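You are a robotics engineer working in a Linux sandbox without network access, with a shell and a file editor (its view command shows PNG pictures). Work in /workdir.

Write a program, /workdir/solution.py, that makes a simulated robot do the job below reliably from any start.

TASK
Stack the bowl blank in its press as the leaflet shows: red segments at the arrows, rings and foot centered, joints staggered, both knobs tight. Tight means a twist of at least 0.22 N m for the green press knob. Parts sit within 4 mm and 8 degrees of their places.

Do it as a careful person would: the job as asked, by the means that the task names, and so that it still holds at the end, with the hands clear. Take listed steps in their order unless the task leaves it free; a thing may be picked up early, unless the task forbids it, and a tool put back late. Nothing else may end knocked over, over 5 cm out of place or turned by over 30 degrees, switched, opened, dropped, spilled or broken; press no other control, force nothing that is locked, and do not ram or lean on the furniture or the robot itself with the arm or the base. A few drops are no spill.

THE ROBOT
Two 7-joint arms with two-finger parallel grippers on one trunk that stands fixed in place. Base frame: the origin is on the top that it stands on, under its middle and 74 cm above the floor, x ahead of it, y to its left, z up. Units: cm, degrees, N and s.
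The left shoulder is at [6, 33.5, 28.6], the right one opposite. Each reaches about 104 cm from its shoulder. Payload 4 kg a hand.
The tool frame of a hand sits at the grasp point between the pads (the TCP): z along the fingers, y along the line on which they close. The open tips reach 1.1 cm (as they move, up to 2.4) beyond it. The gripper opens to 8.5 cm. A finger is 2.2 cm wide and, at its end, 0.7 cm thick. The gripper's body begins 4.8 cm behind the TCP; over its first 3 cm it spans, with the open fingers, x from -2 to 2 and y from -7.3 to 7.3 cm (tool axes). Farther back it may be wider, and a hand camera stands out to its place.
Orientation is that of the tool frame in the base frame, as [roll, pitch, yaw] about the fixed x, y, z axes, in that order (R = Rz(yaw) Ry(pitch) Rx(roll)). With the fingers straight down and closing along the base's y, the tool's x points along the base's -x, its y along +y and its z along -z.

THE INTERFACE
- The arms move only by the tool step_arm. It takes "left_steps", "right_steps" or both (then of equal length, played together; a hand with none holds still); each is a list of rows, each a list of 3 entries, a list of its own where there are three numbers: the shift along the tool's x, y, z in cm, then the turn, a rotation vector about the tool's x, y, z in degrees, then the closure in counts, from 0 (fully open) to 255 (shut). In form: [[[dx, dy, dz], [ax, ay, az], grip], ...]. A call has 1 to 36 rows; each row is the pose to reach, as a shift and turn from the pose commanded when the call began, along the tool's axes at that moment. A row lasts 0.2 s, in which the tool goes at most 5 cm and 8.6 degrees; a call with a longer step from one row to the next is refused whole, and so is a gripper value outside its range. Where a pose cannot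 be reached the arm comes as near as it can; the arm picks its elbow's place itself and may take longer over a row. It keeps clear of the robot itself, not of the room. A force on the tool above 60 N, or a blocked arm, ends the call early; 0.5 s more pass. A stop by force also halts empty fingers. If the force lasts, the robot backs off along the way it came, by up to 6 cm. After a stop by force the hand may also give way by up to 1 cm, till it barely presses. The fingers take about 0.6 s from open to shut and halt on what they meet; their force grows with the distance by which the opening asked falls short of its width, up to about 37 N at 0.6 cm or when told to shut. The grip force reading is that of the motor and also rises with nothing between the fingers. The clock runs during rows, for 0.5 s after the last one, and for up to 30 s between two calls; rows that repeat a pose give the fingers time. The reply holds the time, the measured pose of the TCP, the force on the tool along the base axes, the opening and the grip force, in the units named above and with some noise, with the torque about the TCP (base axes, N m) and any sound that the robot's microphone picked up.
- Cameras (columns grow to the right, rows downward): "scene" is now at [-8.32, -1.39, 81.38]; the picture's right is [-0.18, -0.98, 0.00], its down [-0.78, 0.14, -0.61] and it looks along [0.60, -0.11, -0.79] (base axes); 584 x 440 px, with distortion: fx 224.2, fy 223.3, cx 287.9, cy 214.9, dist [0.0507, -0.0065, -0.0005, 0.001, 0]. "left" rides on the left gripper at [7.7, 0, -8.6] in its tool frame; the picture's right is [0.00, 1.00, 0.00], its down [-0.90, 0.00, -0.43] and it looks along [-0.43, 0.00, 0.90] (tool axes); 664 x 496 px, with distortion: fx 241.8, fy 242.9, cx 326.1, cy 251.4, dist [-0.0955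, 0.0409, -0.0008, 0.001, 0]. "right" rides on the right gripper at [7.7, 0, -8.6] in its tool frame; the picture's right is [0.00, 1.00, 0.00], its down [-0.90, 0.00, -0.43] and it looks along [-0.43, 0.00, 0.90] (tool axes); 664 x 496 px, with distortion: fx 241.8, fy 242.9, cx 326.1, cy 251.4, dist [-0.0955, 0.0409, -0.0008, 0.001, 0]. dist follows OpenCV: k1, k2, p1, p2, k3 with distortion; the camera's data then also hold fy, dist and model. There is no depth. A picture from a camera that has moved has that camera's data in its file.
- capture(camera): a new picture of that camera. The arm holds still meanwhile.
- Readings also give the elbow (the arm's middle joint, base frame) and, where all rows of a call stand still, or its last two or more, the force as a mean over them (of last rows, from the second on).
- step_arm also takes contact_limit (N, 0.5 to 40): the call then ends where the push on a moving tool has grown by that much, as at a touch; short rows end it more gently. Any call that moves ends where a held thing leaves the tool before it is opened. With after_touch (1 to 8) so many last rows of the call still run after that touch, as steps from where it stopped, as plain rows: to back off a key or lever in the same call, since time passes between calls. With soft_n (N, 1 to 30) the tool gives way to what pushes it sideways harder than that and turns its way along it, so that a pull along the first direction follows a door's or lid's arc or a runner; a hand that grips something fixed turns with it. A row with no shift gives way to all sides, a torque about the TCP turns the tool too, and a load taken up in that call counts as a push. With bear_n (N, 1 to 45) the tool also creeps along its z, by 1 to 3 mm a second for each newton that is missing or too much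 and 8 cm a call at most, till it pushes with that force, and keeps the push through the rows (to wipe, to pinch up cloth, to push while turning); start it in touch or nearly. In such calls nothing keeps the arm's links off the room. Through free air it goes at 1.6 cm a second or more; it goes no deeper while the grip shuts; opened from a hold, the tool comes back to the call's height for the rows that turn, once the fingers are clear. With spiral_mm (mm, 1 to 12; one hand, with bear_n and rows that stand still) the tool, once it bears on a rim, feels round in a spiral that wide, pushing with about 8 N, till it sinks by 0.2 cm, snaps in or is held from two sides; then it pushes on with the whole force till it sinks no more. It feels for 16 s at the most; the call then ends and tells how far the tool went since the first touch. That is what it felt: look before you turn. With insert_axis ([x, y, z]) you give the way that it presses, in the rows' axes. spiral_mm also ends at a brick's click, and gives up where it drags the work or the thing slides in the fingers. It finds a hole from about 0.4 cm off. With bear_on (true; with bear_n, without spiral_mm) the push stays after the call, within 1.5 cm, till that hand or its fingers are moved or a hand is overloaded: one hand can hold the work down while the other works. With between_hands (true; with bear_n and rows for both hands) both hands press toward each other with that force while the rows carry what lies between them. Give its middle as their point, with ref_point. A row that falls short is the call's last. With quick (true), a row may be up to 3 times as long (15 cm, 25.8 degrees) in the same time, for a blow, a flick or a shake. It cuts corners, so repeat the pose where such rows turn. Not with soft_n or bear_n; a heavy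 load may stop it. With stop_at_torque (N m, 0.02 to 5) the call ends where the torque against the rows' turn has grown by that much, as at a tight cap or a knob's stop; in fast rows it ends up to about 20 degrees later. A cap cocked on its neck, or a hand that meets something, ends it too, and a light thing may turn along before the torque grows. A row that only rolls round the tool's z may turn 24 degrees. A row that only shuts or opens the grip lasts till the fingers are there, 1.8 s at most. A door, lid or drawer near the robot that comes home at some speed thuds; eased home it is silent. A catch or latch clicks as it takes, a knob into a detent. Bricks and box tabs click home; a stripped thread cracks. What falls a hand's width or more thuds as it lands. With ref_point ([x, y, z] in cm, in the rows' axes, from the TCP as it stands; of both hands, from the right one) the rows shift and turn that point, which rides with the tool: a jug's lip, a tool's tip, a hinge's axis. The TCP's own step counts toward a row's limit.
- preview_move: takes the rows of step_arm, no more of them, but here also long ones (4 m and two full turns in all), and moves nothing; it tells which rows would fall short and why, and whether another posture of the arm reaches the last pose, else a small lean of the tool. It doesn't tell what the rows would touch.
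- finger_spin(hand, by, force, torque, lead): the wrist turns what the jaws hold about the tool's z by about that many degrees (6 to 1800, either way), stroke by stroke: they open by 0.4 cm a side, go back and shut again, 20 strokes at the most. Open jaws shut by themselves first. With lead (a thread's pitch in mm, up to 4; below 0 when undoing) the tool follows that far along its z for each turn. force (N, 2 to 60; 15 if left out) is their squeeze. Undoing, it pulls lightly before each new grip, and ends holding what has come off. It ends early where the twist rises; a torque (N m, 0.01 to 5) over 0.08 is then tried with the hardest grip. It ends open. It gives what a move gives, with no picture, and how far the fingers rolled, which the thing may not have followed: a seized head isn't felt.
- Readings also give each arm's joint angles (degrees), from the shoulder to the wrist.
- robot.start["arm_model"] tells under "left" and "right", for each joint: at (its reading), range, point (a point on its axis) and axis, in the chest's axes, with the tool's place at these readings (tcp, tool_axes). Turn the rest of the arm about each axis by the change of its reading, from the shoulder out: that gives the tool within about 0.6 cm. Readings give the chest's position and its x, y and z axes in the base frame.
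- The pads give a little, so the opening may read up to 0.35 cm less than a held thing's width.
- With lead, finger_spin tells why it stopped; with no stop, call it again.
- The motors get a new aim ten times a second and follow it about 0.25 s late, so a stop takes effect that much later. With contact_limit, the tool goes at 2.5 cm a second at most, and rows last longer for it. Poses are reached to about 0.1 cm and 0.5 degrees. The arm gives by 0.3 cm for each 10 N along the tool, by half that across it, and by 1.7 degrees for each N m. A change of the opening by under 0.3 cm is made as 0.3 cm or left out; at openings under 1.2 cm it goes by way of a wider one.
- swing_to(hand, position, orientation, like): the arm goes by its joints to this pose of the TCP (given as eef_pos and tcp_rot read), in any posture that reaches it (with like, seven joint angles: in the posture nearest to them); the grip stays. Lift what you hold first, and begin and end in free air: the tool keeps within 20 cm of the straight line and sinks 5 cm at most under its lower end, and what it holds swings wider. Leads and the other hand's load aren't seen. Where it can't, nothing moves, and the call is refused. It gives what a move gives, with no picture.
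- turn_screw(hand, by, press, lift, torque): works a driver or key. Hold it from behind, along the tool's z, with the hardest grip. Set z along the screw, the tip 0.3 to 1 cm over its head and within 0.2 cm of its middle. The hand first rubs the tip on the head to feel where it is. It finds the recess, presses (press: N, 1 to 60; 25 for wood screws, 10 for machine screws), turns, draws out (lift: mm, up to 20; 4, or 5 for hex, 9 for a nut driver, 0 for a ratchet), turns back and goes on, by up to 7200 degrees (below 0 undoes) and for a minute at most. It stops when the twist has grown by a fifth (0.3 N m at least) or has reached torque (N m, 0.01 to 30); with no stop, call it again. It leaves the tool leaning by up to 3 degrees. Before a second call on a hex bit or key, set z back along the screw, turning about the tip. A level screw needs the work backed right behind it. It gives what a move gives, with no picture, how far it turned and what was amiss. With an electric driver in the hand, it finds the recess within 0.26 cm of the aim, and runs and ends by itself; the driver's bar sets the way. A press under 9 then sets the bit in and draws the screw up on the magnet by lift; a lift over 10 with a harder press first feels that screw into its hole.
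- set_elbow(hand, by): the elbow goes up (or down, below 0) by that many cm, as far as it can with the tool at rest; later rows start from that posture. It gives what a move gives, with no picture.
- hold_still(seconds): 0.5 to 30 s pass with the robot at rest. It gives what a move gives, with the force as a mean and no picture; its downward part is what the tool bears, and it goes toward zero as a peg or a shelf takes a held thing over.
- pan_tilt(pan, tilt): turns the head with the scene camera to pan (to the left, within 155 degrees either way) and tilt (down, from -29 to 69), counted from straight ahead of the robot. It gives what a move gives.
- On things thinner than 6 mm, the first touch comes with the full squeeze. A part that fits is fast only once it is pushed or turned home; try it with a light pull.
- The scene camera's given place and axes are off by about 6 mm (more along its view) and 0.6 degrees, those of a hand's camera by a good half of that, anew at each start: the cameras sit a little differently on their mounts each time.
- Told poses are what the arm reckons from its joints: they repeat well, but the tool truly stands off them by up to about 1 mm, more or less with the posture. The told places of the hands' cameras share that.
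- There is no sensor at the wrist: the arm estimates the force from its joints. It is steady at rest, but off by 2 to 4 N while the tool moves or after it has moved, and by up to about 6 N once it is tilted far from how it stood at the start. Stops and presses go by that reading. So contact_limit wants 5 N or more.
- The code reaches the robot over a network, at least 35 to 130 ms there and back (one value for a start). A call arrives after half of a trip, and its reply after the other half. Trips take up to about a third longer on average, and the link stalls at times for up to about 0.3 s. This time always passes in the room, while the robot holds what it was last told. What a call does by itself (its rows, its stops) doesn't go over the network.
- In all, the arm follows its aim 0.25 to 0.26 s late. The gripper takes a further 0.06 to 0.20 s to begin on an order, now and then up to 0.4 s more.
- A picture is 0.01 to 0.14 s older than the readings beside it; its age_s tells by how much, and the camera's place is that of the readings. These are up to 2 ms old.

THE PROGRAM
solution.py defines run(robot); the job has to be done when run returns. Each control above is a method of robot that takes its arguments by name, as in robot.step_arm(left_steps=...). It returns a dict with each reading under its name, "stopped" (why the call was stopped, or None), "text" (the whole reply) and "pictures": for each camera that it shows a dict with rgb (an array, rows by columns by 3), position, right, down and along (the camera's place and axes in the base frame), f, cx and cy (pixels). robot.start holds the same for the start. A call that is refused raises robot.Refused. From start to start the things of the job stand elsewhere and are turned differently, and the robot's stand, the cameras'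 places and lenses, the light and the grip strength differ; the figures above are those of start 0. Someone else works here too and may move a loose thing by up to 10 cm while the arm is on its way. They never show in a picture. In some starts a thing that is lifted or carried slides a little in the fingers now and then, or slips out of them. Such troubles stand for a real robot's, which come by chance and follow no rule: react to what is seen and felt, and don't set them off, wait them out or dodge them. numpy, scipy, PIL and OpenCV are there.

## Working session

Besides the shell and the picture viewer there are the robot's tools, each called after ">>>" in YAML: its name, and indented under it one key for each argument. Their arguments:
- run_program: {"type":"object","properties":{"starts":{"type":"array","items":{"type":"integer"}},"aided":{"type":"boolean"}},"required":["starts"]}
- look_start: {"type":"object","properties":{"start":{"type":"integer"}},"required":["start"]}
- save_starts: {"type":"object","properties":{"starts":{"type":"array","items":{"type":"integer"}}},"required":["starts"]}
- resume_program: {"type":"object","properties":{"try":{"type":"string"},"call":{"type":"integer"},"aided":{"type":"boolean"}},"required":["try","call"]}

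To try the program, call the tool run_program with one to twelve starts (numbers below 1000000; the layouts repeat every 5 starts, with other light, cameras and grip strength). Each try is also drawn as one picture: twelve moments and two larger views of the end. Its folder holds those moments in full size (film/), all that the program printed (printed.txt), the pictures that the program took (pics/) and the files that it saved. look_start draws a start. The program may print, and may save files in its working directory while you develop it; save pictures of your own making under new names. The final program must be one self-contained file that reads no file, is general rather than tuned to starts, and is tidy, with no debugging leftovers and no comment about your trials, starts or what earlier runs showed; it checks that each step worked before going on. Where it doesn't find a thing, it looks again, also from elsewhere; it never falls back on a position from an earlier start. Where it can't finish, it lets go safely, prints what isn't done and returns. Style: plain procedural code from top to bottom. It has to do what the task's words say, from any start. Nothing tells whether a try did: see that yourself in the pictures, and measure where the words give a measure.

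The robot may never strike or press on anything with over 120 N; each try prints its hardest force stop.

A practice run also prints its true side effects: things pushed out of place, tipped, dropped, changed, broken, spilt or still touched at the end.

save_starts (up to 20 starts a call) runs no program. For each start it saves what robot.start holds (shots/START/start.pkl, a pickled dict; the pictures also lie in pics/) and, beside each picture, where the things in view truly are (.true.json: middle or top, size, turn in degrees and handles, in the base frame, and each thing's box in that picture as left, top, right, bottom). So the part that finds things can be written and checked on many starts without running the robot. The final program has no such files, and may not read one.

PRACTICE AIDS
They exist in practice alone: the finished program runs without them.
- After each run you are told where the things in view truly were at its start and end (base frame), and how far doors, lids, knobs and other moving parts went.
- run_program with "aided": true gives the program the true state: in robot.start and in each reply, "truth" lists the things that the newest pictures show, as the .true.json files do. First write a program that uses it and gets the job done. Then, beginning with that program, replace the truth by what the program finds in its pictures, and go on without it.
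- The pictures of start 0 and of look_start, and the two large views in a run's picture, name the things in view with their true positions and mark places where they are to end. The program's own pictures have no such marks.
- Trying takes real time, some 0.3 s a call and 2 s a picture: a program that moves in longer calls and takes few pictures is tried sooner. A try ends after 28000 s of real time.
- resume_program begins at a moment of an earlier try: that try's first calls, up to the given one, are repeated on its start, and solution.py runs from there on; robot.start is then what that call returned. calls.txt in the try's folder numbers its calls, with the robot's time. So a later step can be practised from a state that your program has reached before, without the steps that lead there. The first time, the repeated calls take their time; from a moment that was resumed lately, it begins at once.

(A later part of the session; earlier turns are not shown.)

View /workdir/v/a.png

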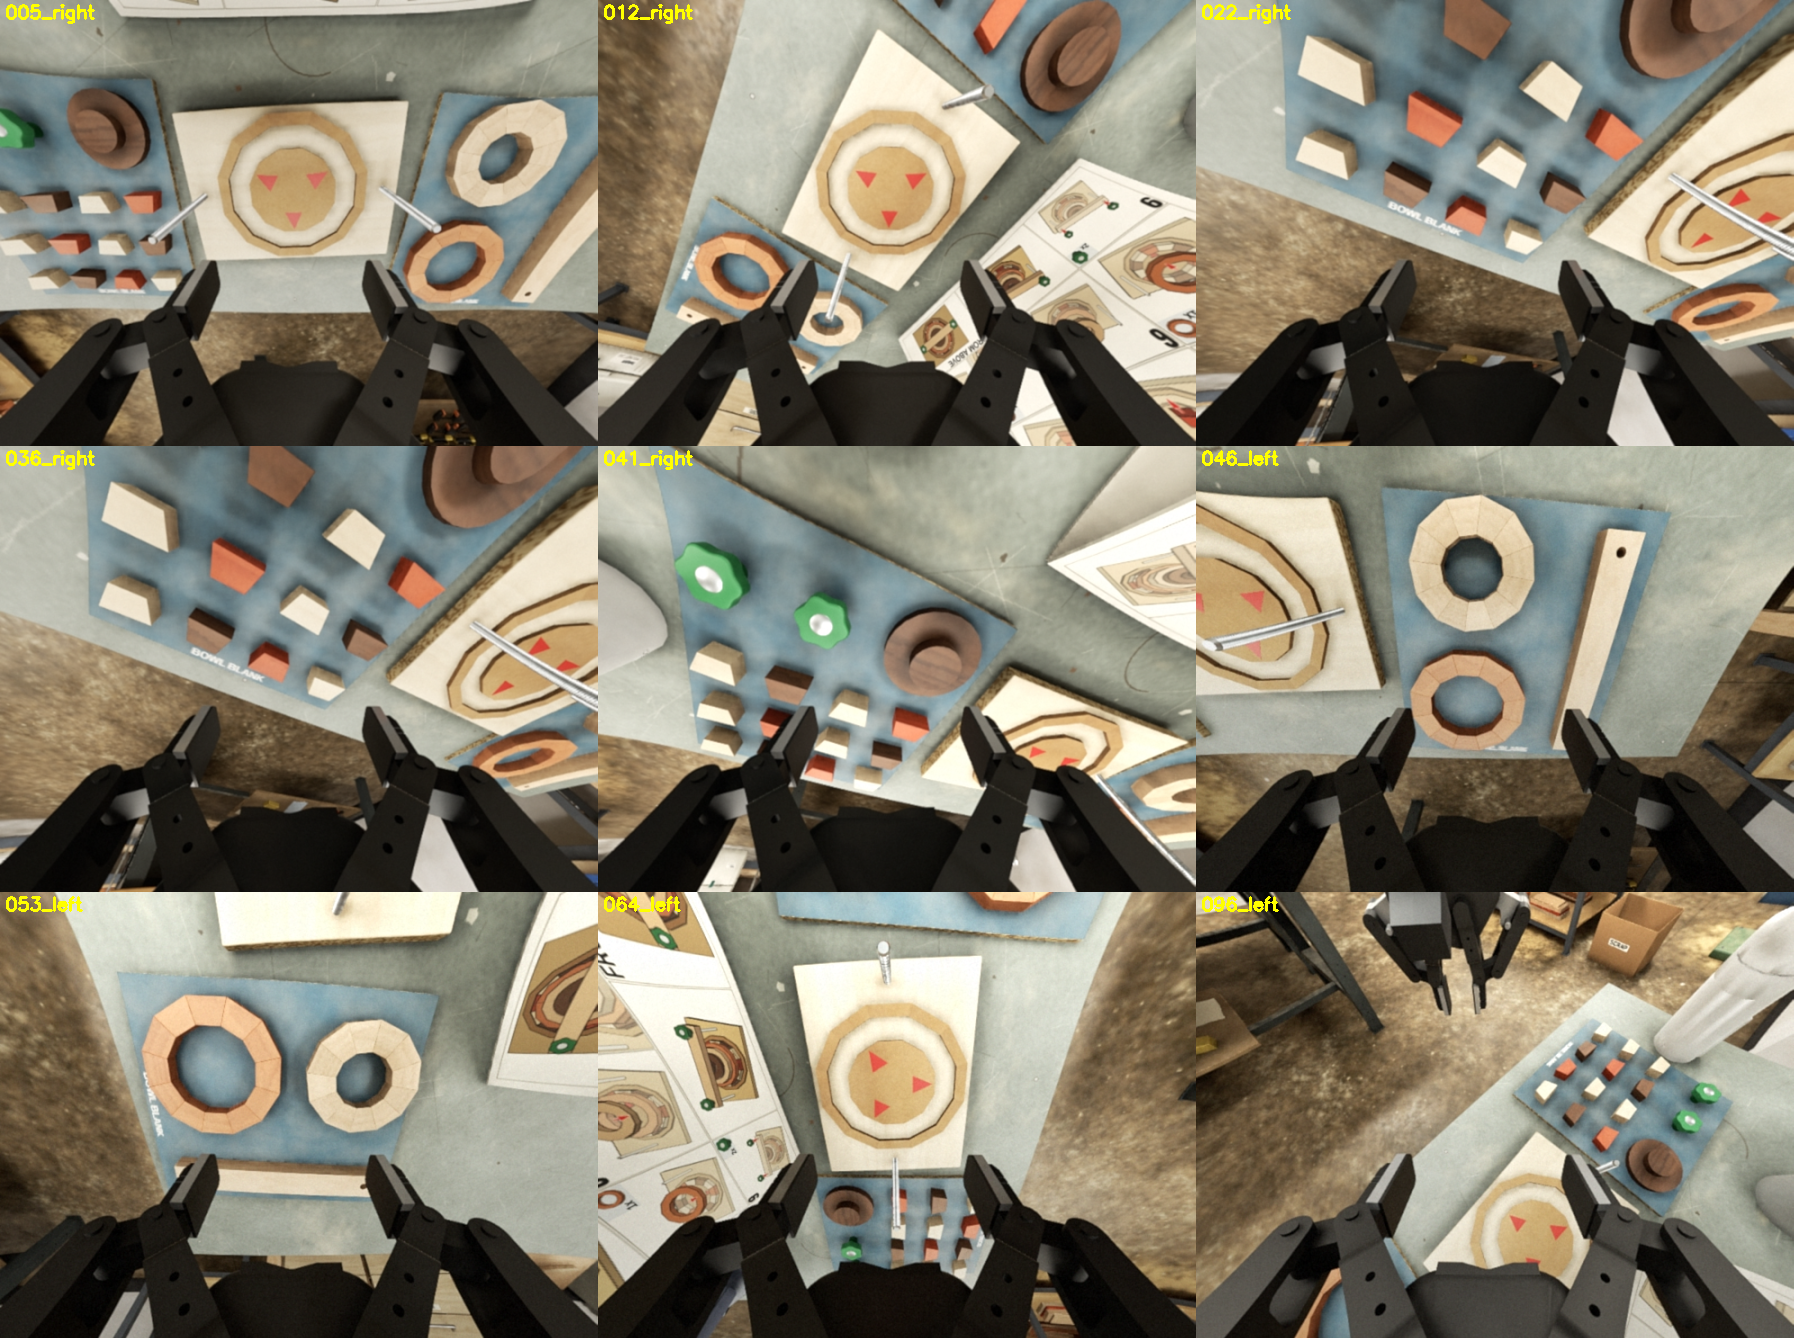

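```bash
cd /workdir; grep -h ">>" runs/00[3-6]*/printed.txt | sed 's/[-0-9.]\+/N/g' | sort | uniq -c | sort -rn | head -20 | cut -c1-330; cat dev/colours.py | head -50; tail -3 runs/005_start0/calls.txt | cut -c1-300; ls -la --time-style=full-iso runs/005_start0 | head
```

```text
     70     >> right joints allow a turn about the tool's z of: [N, N]
      1     >> left joints allow a turn about the tool's z of: [N, N]
from cam import *
import glob,collections
from ba import place,grip_mask
D=collections.defaultdict(list)
for d in sorted(glob.glob('shots/*'),key=lambda s:int(s.split('/')[1])):
    T=json.load(open(d+'/pics/000_scene.true.json'))['things']
    pr=[t for t in T if t['name']=='bowl press'][0]
    for c in ('left','right','scene'):
        p=load(f'{d}/pics/000_{c}.png'); pts=collections.defaultdict(list)
        def loc(t,xy,z): return [list(q)+[z] for q in place(np.array(xy,float),*t['centre'][:2],t['yaw'])]
        for t in T:
            n=t['name']
            if 'segment' in n: pts[n.split()[0]]+=loc(t,[[0,0]],3.1); pts['mat']+=loc(t,[[3.3,3.3]],.9)
            elif 'large' in n: pts['large']+=loc(t,[[5.9,0],[0,5.9],[-5.9,0],[0,-5.9]],2.7)
            elif 'small' in n: pts['small']+=loc(t,[[4.5,0],[0,4.5],[-4.5,0],[0,-4.5]],2.7)
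            elif 'foot' in n: pts['foot']+=loc(t,[[0,0]],3.7); pts['knob']+=loc(t,[[-9.6,1.4],[-9.6,-1.4],[-17.5,1.4],[-17.5,-1.4]],3.95)
        pts['board']=loc(pr,[[11,7],[-11,7],[11,-7],[-11,-7]],2.1); pts['disc']=loc(pr,[[0,0],[0,3]],2.7); pts['arrow']=loc(pr,[[0,-3.3],[2.85,1.65],[-2.85,1.65]],2.7); pts['table']=loc(pr,[[0,14],[8,14],[0,-13],[8,-13]],0)
        row={}
        for k,P in pts.items():
            P=np.array(P); uv=proj(p,P).round().astype(int); h,w=p['rgb'].shape[:2]
            ok=(uv[:,0]>2)&(uv[:,0]<w-2)&(uv[:,1]>2)&(uv[:,1]<h-2)&((P-p['position'])@p['along']>10)
            uv=uv[ok]
            if c!='scene': uv=uv[grip_mask(p)[uv[:,1],uv[:,0]]>0]
            if len(uv):
                col=np.median(cv2.blur(p['rgb'],(3,3) if c!='scene' else (1,1))[uv[:,1],uv[:,0]],0); row[k]=col; D[k,c=='scene'].append(col)
for (k,s),v in sorted(D.items(),key=lambda a:a[0][::-1]):
    v=np.array(v)+4.; u=np.log(v[:,0]/v[:,1]); w=np.log(v[:,2]/v[:,1]); L=v[:,1]-4
    f=lambda a:np.round(np.percentile(a,[0,10,50,90,100]),2)
    print(f'{k:6s}',s,len(v),'r/g',f(u),'b/g',f(w),'G',f(L))
97 90.7 s step_arm
98 92.0 s step_arm
99 93.3 s step_arm
total 1776
drwxr-xr-x 4 agent agent    4096 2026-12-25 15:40:48.946891512 +0000 .
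drwxr-xr-x 7 agent agent    4096 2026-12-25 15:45:28.066878977 +0000 ..
-rw-r--r-- 1 agent agent    1955 1970-01-01 00:00:00.000000000 +0000 calls.txt
drwxr-xr-x 2 agent agent    4096 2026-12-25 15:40:48.938891513 +0000 film
-rw-r--r-- 1 agent agent 1769235 1970-01-01 00:00:00.000000000 +0000 film.png
drwxr-xr-x 2 agent agent    4096 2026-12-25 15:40:35.210658428 +0000 pics
-rw-r--r-- 1 agent agent   18879 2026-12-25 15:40:40.140022595 +0000 printed.txt
-rw-r--r-- 1 agent agent    4398 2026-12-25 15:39:42.970209565 +0000 solution.py
```

```bash
cd /workdir; cat runs/005_start0/pics/005_right.json; echo; grep -v ">>" runs/005_start0/printed.txt | cut -c1-230 | head -70
```

```text
{"position": [35.53, 9.06, 28.64], "right": [0.7041, 0.7101, 0.0011], "down": [0.6417, -0.637, 0.4271], "along": [0.304, -0.3, -0.9043], "f": 241.8, "cx": 326.1, "cy": 251.4, "fy": 242.9, "dist": [-0.0955, 0.0409, -0.0008, 0.001, 0], "model": "radial", "age_s": 0.034}
move left [60 30 30] err [-0.8  -0.78  0.03] [ 0.1 -0.2  2.3] None t 2.7 j [-23.6, 66.5, -110.3, 63.4, 76.3, 117.5, 175.4] el [40.61, 49.6, 45.91] F [-1.8, -0.5, -1.2] w 8.53 []
move right [ 50 -10  26] err [0.05 0.06 0.01] [-0.3  0.1 -0.4] None t 4.7 j [13.5, 30.0, -23.5, 77.8, 12.1, 74.9, 97.2] el [26.39, -28.7, 65.19] F [-0.6, -1.2, 1.4] w 8.53 []
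move right [41.1  3.7 20. ] err [-0.09 -0.09 -0.04] [0.1 0.  0.2] None t 6.2 j [31.5, 34.2, -24.2, 82.8, 14.5, 66.0, 77.2] el [26.3, -21.2, 63.51] F [-0.3, -0.3, 0.5] w 8.53 []
CAP right [41.01, 3.61, 19.96] [179.9, -0.1, 135.2] 8.53
move right [41.1  3.7 20. ] err [-0.04  0.03  0.11] [ 0.3 -0.1  0.2] None t 9.3 j [45.5, 31.8, -0.9, 83.3, 0.4, 64.7, -1.3] el [21.9, -17.63, 64.41] F [-0.2, -0.9, 0.5] w 8.53 []
CAP right [41.06, 3.73, 20.11] [-179.9, -0.3, 45.2] 8.53
move right [41.1  3.7 20. ] err [ 0.04 -0.01 -0.07] [-0.3  0.  -0.2] None t 12.3 j [58.7, 32.8, 20.6, 83.4, -11.8, 66.1, -81.5] el [18.39, -13.71, 63.8] F [0.7, -0.1, 1.1] w 8.53 []
CAP right [41.14, 3.69, 19.93] [179.8, -0.2, -45.2] 8.53
move right [41.1  3.7 20. ] err [-0.08  0.    0.  ] [ 0.1 -0.1 -0. ] None t 14.3 j [66.5, 34.3, 33.7, 84.2, -19.8, 67.4, -129.8] el [16.11, -11.32, 63.19] F [0.2, -0.6, 0.7] w 8.53 []
CAP right [41.02, 3.7, 20.0] [-179.9, 0.1, -100.0] 8.53
move right [41.1  3.7 20. ] err [0.07 0.   0.04] [-0.   0.   0.2] None t 16.4 j [58.7, 32.7, 20.7, 83.5, -12.1, 66.1, -80.9] el [18.41, -13.69, 63.9] F [0.3, 0.6, 1.6] w 8.53 []
move right [41.1  3.7  9. ] err [ 0.04 -0.07 -0.05] [ 0. -0. -0.] None t 17.9 j [57.2, 40.9, 18.1, 91.6, -15.4, 50.0, -78.3] el [21.49, -10.02, 60.31] F [-1.0, -0.5, 1.7] w 8.53 []
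CAP right [41.14, 3.63, 8.95] [-180.0, 0.0, -45.0] 8.53
move right [41.1  3.7 20. ] err [-0.01  0.07  0.07] [ 0. -0. -0.] None t 19.4 j [58.5, 32.6, 20.2, 83.5, -11.8, 66.0, -81.4] el [18.41, -13.79, 63.9] F [1.1, -0.6, -0.7] w 8.53 []
move right [ 45 -15  22] err [-0.04 -0.03  0.  ] [0.2 0.1 0.2] None t 22.4 j [26.7, 21.1, 3.1, 97.2, -1.5, 61.7, 22.1] el [19.82, -26.69, 67.8] F [-1.1, 0.5, 0.9] w 8.53 []
move right [ 35 -25  15] err [-0.11  0.02 -0.05] [ 0.1 -0.2 -0.2] None t 25.4 j [2.5, 13.5, -15.1, 125.9, 5.3, 40.9, 113.7] el [15.69, -33.1, 69.5] F [0.5, -0.8, 1.5] w 8.53 []
move right [ 25 -22  12] err [ 4.36 -1.27  1.3 ] [  3.1  10.9 -23.6] None t 27.2 j [-6.0, 6.9, -41.5, 144.9, 37.0, 22.6, 97.4] el [10.49, -34.19, 70.4] F [-0.4, -0.3, -0.3] w 8.53 []
CAP right [29.36, -23.27, 13.3] [177.2, 14.1, 165.4] 8.53
PREVIEW right [13.6, -25.7, 4] {'stopped': None, 'text': 'right hand would fall short: row 1, 2 (row 1: joint 4 at its end (1 is at the shoulder); short by 15.9 cm and 59.0 degrees; no clear posture reaches the last pose from here
PREVIEW right [13.6, -25.7, 4] {'stopped': None, 'text': 'right hand would fall short: row 1, 2 (row 1: joint 4 at its end (1 is at the shoulder); short by 16.0 cm and 62.0 degrees; no clear posture reaches the last pose from here
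PREVIEW right [18.3, -30.3, 4] {'stopped': None, 'text': 'right hand would fall short: row 1, 2 (row 1: joint 4 at its end (1 is at the shoulder); short by 13.1 cm and 59.0 degrees; no clear posture reaches the last pose from here
PREVIEW right [18.3, -30.3, 4] {'stopped': None, 'text': 'right hand would fall short: row 1, 2 (row 1: joint 4 at its end (1 is at the shoulder); short by 13.2 cm and 62.0 degrees; no clear posture reaches the last pose from here
PREVIEW right [23, -35, 4] {'stopped': None, 'text': 'right hand would fall short: row 1, 2 (row 1: joint 4 at its end (1 is at the shoulder); short by 13.3 cm and 59.0 degrees; no clear posture reaches the last pose from here; it
PREVIEW right [23, -35, 4] {'stopped': None, 'text': 'right hand would fall short: row 1, 2 (row 1: joint 4 at its end (1 is at the shoulder); short by 13.3 cm and 61.0 degrees; no clear posture reaches the last pose from here; it
PREVIEW right [18.4, -20.9, 4] {'stopped': None, 'text': 'right hand would fall short: row 1, 2 (row 1: joint 4 at its end (1 is at the shoulder); short by 11.2 cm and 59.0 degrees; no clear posture reaches the last pose from here
PREVIEW right [18.4, -20.9, 4] {'stopped': None, 'text': 'right hand would fall short: row 1, 2 (row 1: joint 4 at its end (1 is at the shoulder); short by 11.2 cm and 61.0 degrees; no clear posture reaches the last pose from here
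PREVIEW right [27.7, -30.3, 4] {'stopped': None, 'text': 'right hand would fall short: row 1, 2 (row 1: joint 4 at its end (1 is at the shoulder); short by 7.3 cm and 59.0 degrees; no clear posture reaches the last pose from here;
PREVIEW right [27.7, -30.3, 4] {'stopped': None, 'text': 'right hand would fall short: row 1, 2 (row 1: joint 4 at its end (1 is at the shoulder); short by 7.3 cm and 61.0 degrees; no clear posture reaches the last pose from here;
PREVIEW right [37.2, -20.8, 4] {'stopped': None, 'text': 'every row is in reach', 'every row is in reach': ''}
PREVIEW right [37.2, -20.8, 4] {'stopped': None, 'text': 'right hand would fall short: row 1, 2 (row 1: joint 4 at its end (1 is at the shoulder); short by 8.2 cm and 61.0 degrees; no clear posture reaches the last pose from here;
move right [ 12 -16   9] err [17.28 -7.15  4.33] [  2.1  11.2 -33.2] None t 29.0 j [-15.0, 8.4, -52.0, 144.7, 41.1, 24.1, 93.2] el [11.2, -35.19, 70.3] F [-0.6, -1.2, 0.4] w 8.53 []
CAP right [29.28, -23.15, 13.33] [177.2, 14.1, 165.8] 8.53
move right [ 18 -10   9] err [ 10.78 -12.36   4.24] [  1.7  10.6 -31.6] None t 31.3 j [-29.7, 27.4, -86.3, 144.9, 64.6, 45.1, 61.1] el [21.79, -43.29, 66.2] F [-0.4, -0.7, 0.8] w 8.53 []
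CAP right [28.78, -22.36, 13.24] [177.5, 14.7, 167.5] 8.53
move right [ 18 -10  11] err [-0.09  0.03  0.04] [-0.1  0.  -0. ] None t 32.9 j [24.6, 31.9, -67.5, 135.1, 53.8, 50.6, 28.2] el [26.09, -24.79, 64.6] F [0.5, -0.1, -0.4] w 8.53 []
CAP right [17.91, -9.97, 11.04] [-179.9, 10.0, 160.0] 8.53
move right [ 30 -25  15] err [ 0.07 -0.09 -0.13] [0.5 0.  0.4] None t 34.7 j [-40.9, 32.7, -92.4, 138.3, 55.1, 54.2, 71.4] el [21.98, -48.49, 64.31] F [-0.6, 0.4, -0.3] w 8.53 []
move right [ 50 -40  25] err [0.   0.   0.12] [-0.1  0.1 -0.2] None t 37.1 j [-49.8, 39.9, -72.5, 88.8, 38.5, 79.9, 64.0] el [22.39, -53.9, 61.2] F [-0.4, -0.6, -0.7] w 8.53 []
move left [63 21 17] err [-0.03 -0.04 -0.05] [ 0.  -0.   0.2] None t 38.7 j [-16.0, 73.9, -96.0, 66.1, 77.4, 101.8, 172.5] el [44.31, 45.31, 40.9] F [-2.5, -2.7, -1.8] w 8.53 []
CAP left [62.97, 20.96, 16.95] [180.0, 0.0, 135.2] 8.53
move left [63 21 17] err [0.09 0.04 0.26] [-0.6 -0.2 85.8] None t 39.6 j [-13.8, 81.9, -112.1, 66.4, 91.4, 113.0, 175.4] el [46.0, 44.3, 35.09] F [-3.6, -0.8, -2.1] w 8.53 []
CAP left [63.09, 21.04, 17.26] [179.8, 0.5, 130.8] 8.53
move left [63 21 17] err [0.07 0.15 0.73] [-1.200e+00 -1.000e-01  1.758e+02] None t 40.4 j [-12.4, 84.2, -117.8, 66.6, 96.7, 117.3, 175.3] el [46.49, 43.39, 33.41] F [-0.6, 0.2, -2.2] w 8.53 []
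CAP left [63.07, 21.15, 17.73] [179.4, 0.5, 130.8] 8.53
move left [63 21 17] err [-0.25 -0.11 -0.84] [-0.1  0.5 -0.2] None t 43.4 j [-16.4, 71.9, -90.9, 66.6, 73.2, 98.1, 83.6] el [43.9, 45.39, 42.2] F [-3.0, -1.3, -2.3] w 8.53 []
CAP left [62.75, 20.89, 16.16] [179.7, -0.4, -135.2] 8.53
move left [68 26  8] err [-0.01 -0.09 -0.03] [-0.2  0.4 -0.2] None t 46.5 j [-17.9, 75.8, -78.9, 59.8, 71.7, 88.0, 5.0] el [44.29, 46.49, 39.51] F [-2.2, -1.2, -1.8] w 8.53 []
CAP left [67.99, 25.91, 7.97] [179.6, 0.1, -45.2] 8.53
move left [66 24 10] err [ 0.04  0.   -0.04] [ 0.1 -0.1  0.2] None t 49.6 j [-16.8, 68.8, -70.5, 64.6, 62.5, 82.7, -87.5] el [43.11, 45.19, 44.3] F [-1.9, -1.0, -3.1] w 8.53 []
CAP left [66.04, 24.0, 9.96] [180.0, -0.1, 45.2] 8.53
move left [69 27 12] err [-0.04 -0.1   0.14] [ 0.3 -0.2 -0.2] None t 51.3 j [-5.2, 58.9, -52.8, 86.9, 91.2, 77.1, -120.3] el [41.6, 37.11, 50.69] F [-0.9, -2.6, -1.9] w 8.53 []
CAP left [68.96, 26.9, 12.14] [-179.9, -40.3, 44.7] 8.53
move left [60 18 22] err [0.03 0.14 0.  ] [-0.3 -0.1  0.4] None t 53.2 j [-13.8, 57.0, -75.1, 67.2, 54.0, 90.4, -94.5] el [39.71, 42.31, 52.0] F [-1.6, -1.6, -2.0] w 8.53 []
move left [41.1  3.7 20. ] err [-0.04  0.05 -0.05] [ 0.3 -0.1  0. ] None t 55.1 j [-0.4, 48.6, -76.2, 92.1, 48.3, 78.5, -127.1] el [37.09, 34.2, 56.9] F [-1.7, -1.9, -2.3] w 8.53 []
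CAP left [41.06, 3.75, 19.95] [-179.9, -0.3, 45.0] 8.53
move left [41.1  3.7 20. ] err [-0.01 -0.02  0.1 ] [-0.1  0.5 -0.3] None t 58.2 j [-1.3, 61.8, -93.9, 91.6, 61.2, 92.6, -46.7] el [42.8, 35.0, 49.0] F [-1.0, -3.1, -2.4] w 8.53 []
CAP left [41.09, 3.68, 20.1] [179.6, 0.3, -45.3] 8.53
move left [41.1  3.7 20. ] err [-0.03  0.   -0.01] [-0.1 -0.1 -0.2] None t 61.2 j [-0.3, 67.3, -100.8, 92.2, 66.6, 99.0, 39.3] el [44.6, 34.49, 45.41] F [-1.0, -2.2, -1.9] w 8.53 []
CAP left [41.07, 3.7, 19.99] [-179.9, 0.0, -135.2] 8.53
move left [ 25 -12  20] err [ 0.07 -0.09 -0.01] [ 0.1 -0.2  0.6] None t 64.3 j [29.7, 53.6, -78.4, 85.5, 52.7, 83.6, -64.7] el [35.59, 17.28, 54.1] F [-1.2, -0.4, -3.3] w 8.53 []
CAP left [25.07, -12.09, 19.99] [-179.8, -0.1, -44.4] 8.53
PREVIEW left [7.6, -19.5, 4] {'stopped': None, 'text': 'every row is in reach', 'every row is in reach': ''}
PREVIEW left [7.6, -19.5, 4] {'stopped': None, 'text': 'every row is in reach', 'every row is in reach': ''}
PREVIEW left [7.6, -19.5, 4] {'stopped': None, 'text': 'left hand would fall short: row 1, 2 (row 1: the arm would meet the other arm; short by 2.9 cm and 7.0 degrees; no clear posture reaches the last pose from here; it does with
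PREVIEW left [7.6, -19.5, 4] {'stopped': None, 'text': 'every row is in reach', 'every row is in reach': ''}
PREVIEW left [13.3, -13.7, 4] {'stopped': None, 'text': 'every row is in reach', 'every row is in reach': ''}
PREVIEW left [13.3, -13.7, 4] {'stopped': None, 'text': 'every row is in reach', 'every row is in reach': ''}
PREVIEW left [13.3, -13.7, 4] {'stopped': None, 'text': 'every row is in reach', 'every row is in reach': ''}
PREVIEW left [13.3, -13.7, 4] {'stopped': None, 'text': 'every row is in reach', 'every row is in reach': ''}
PREVIEW left [13.6, -25.7, 4] {'stopped': None, 'text': 'every row is in reach', 'every row is in reach': ''}
```

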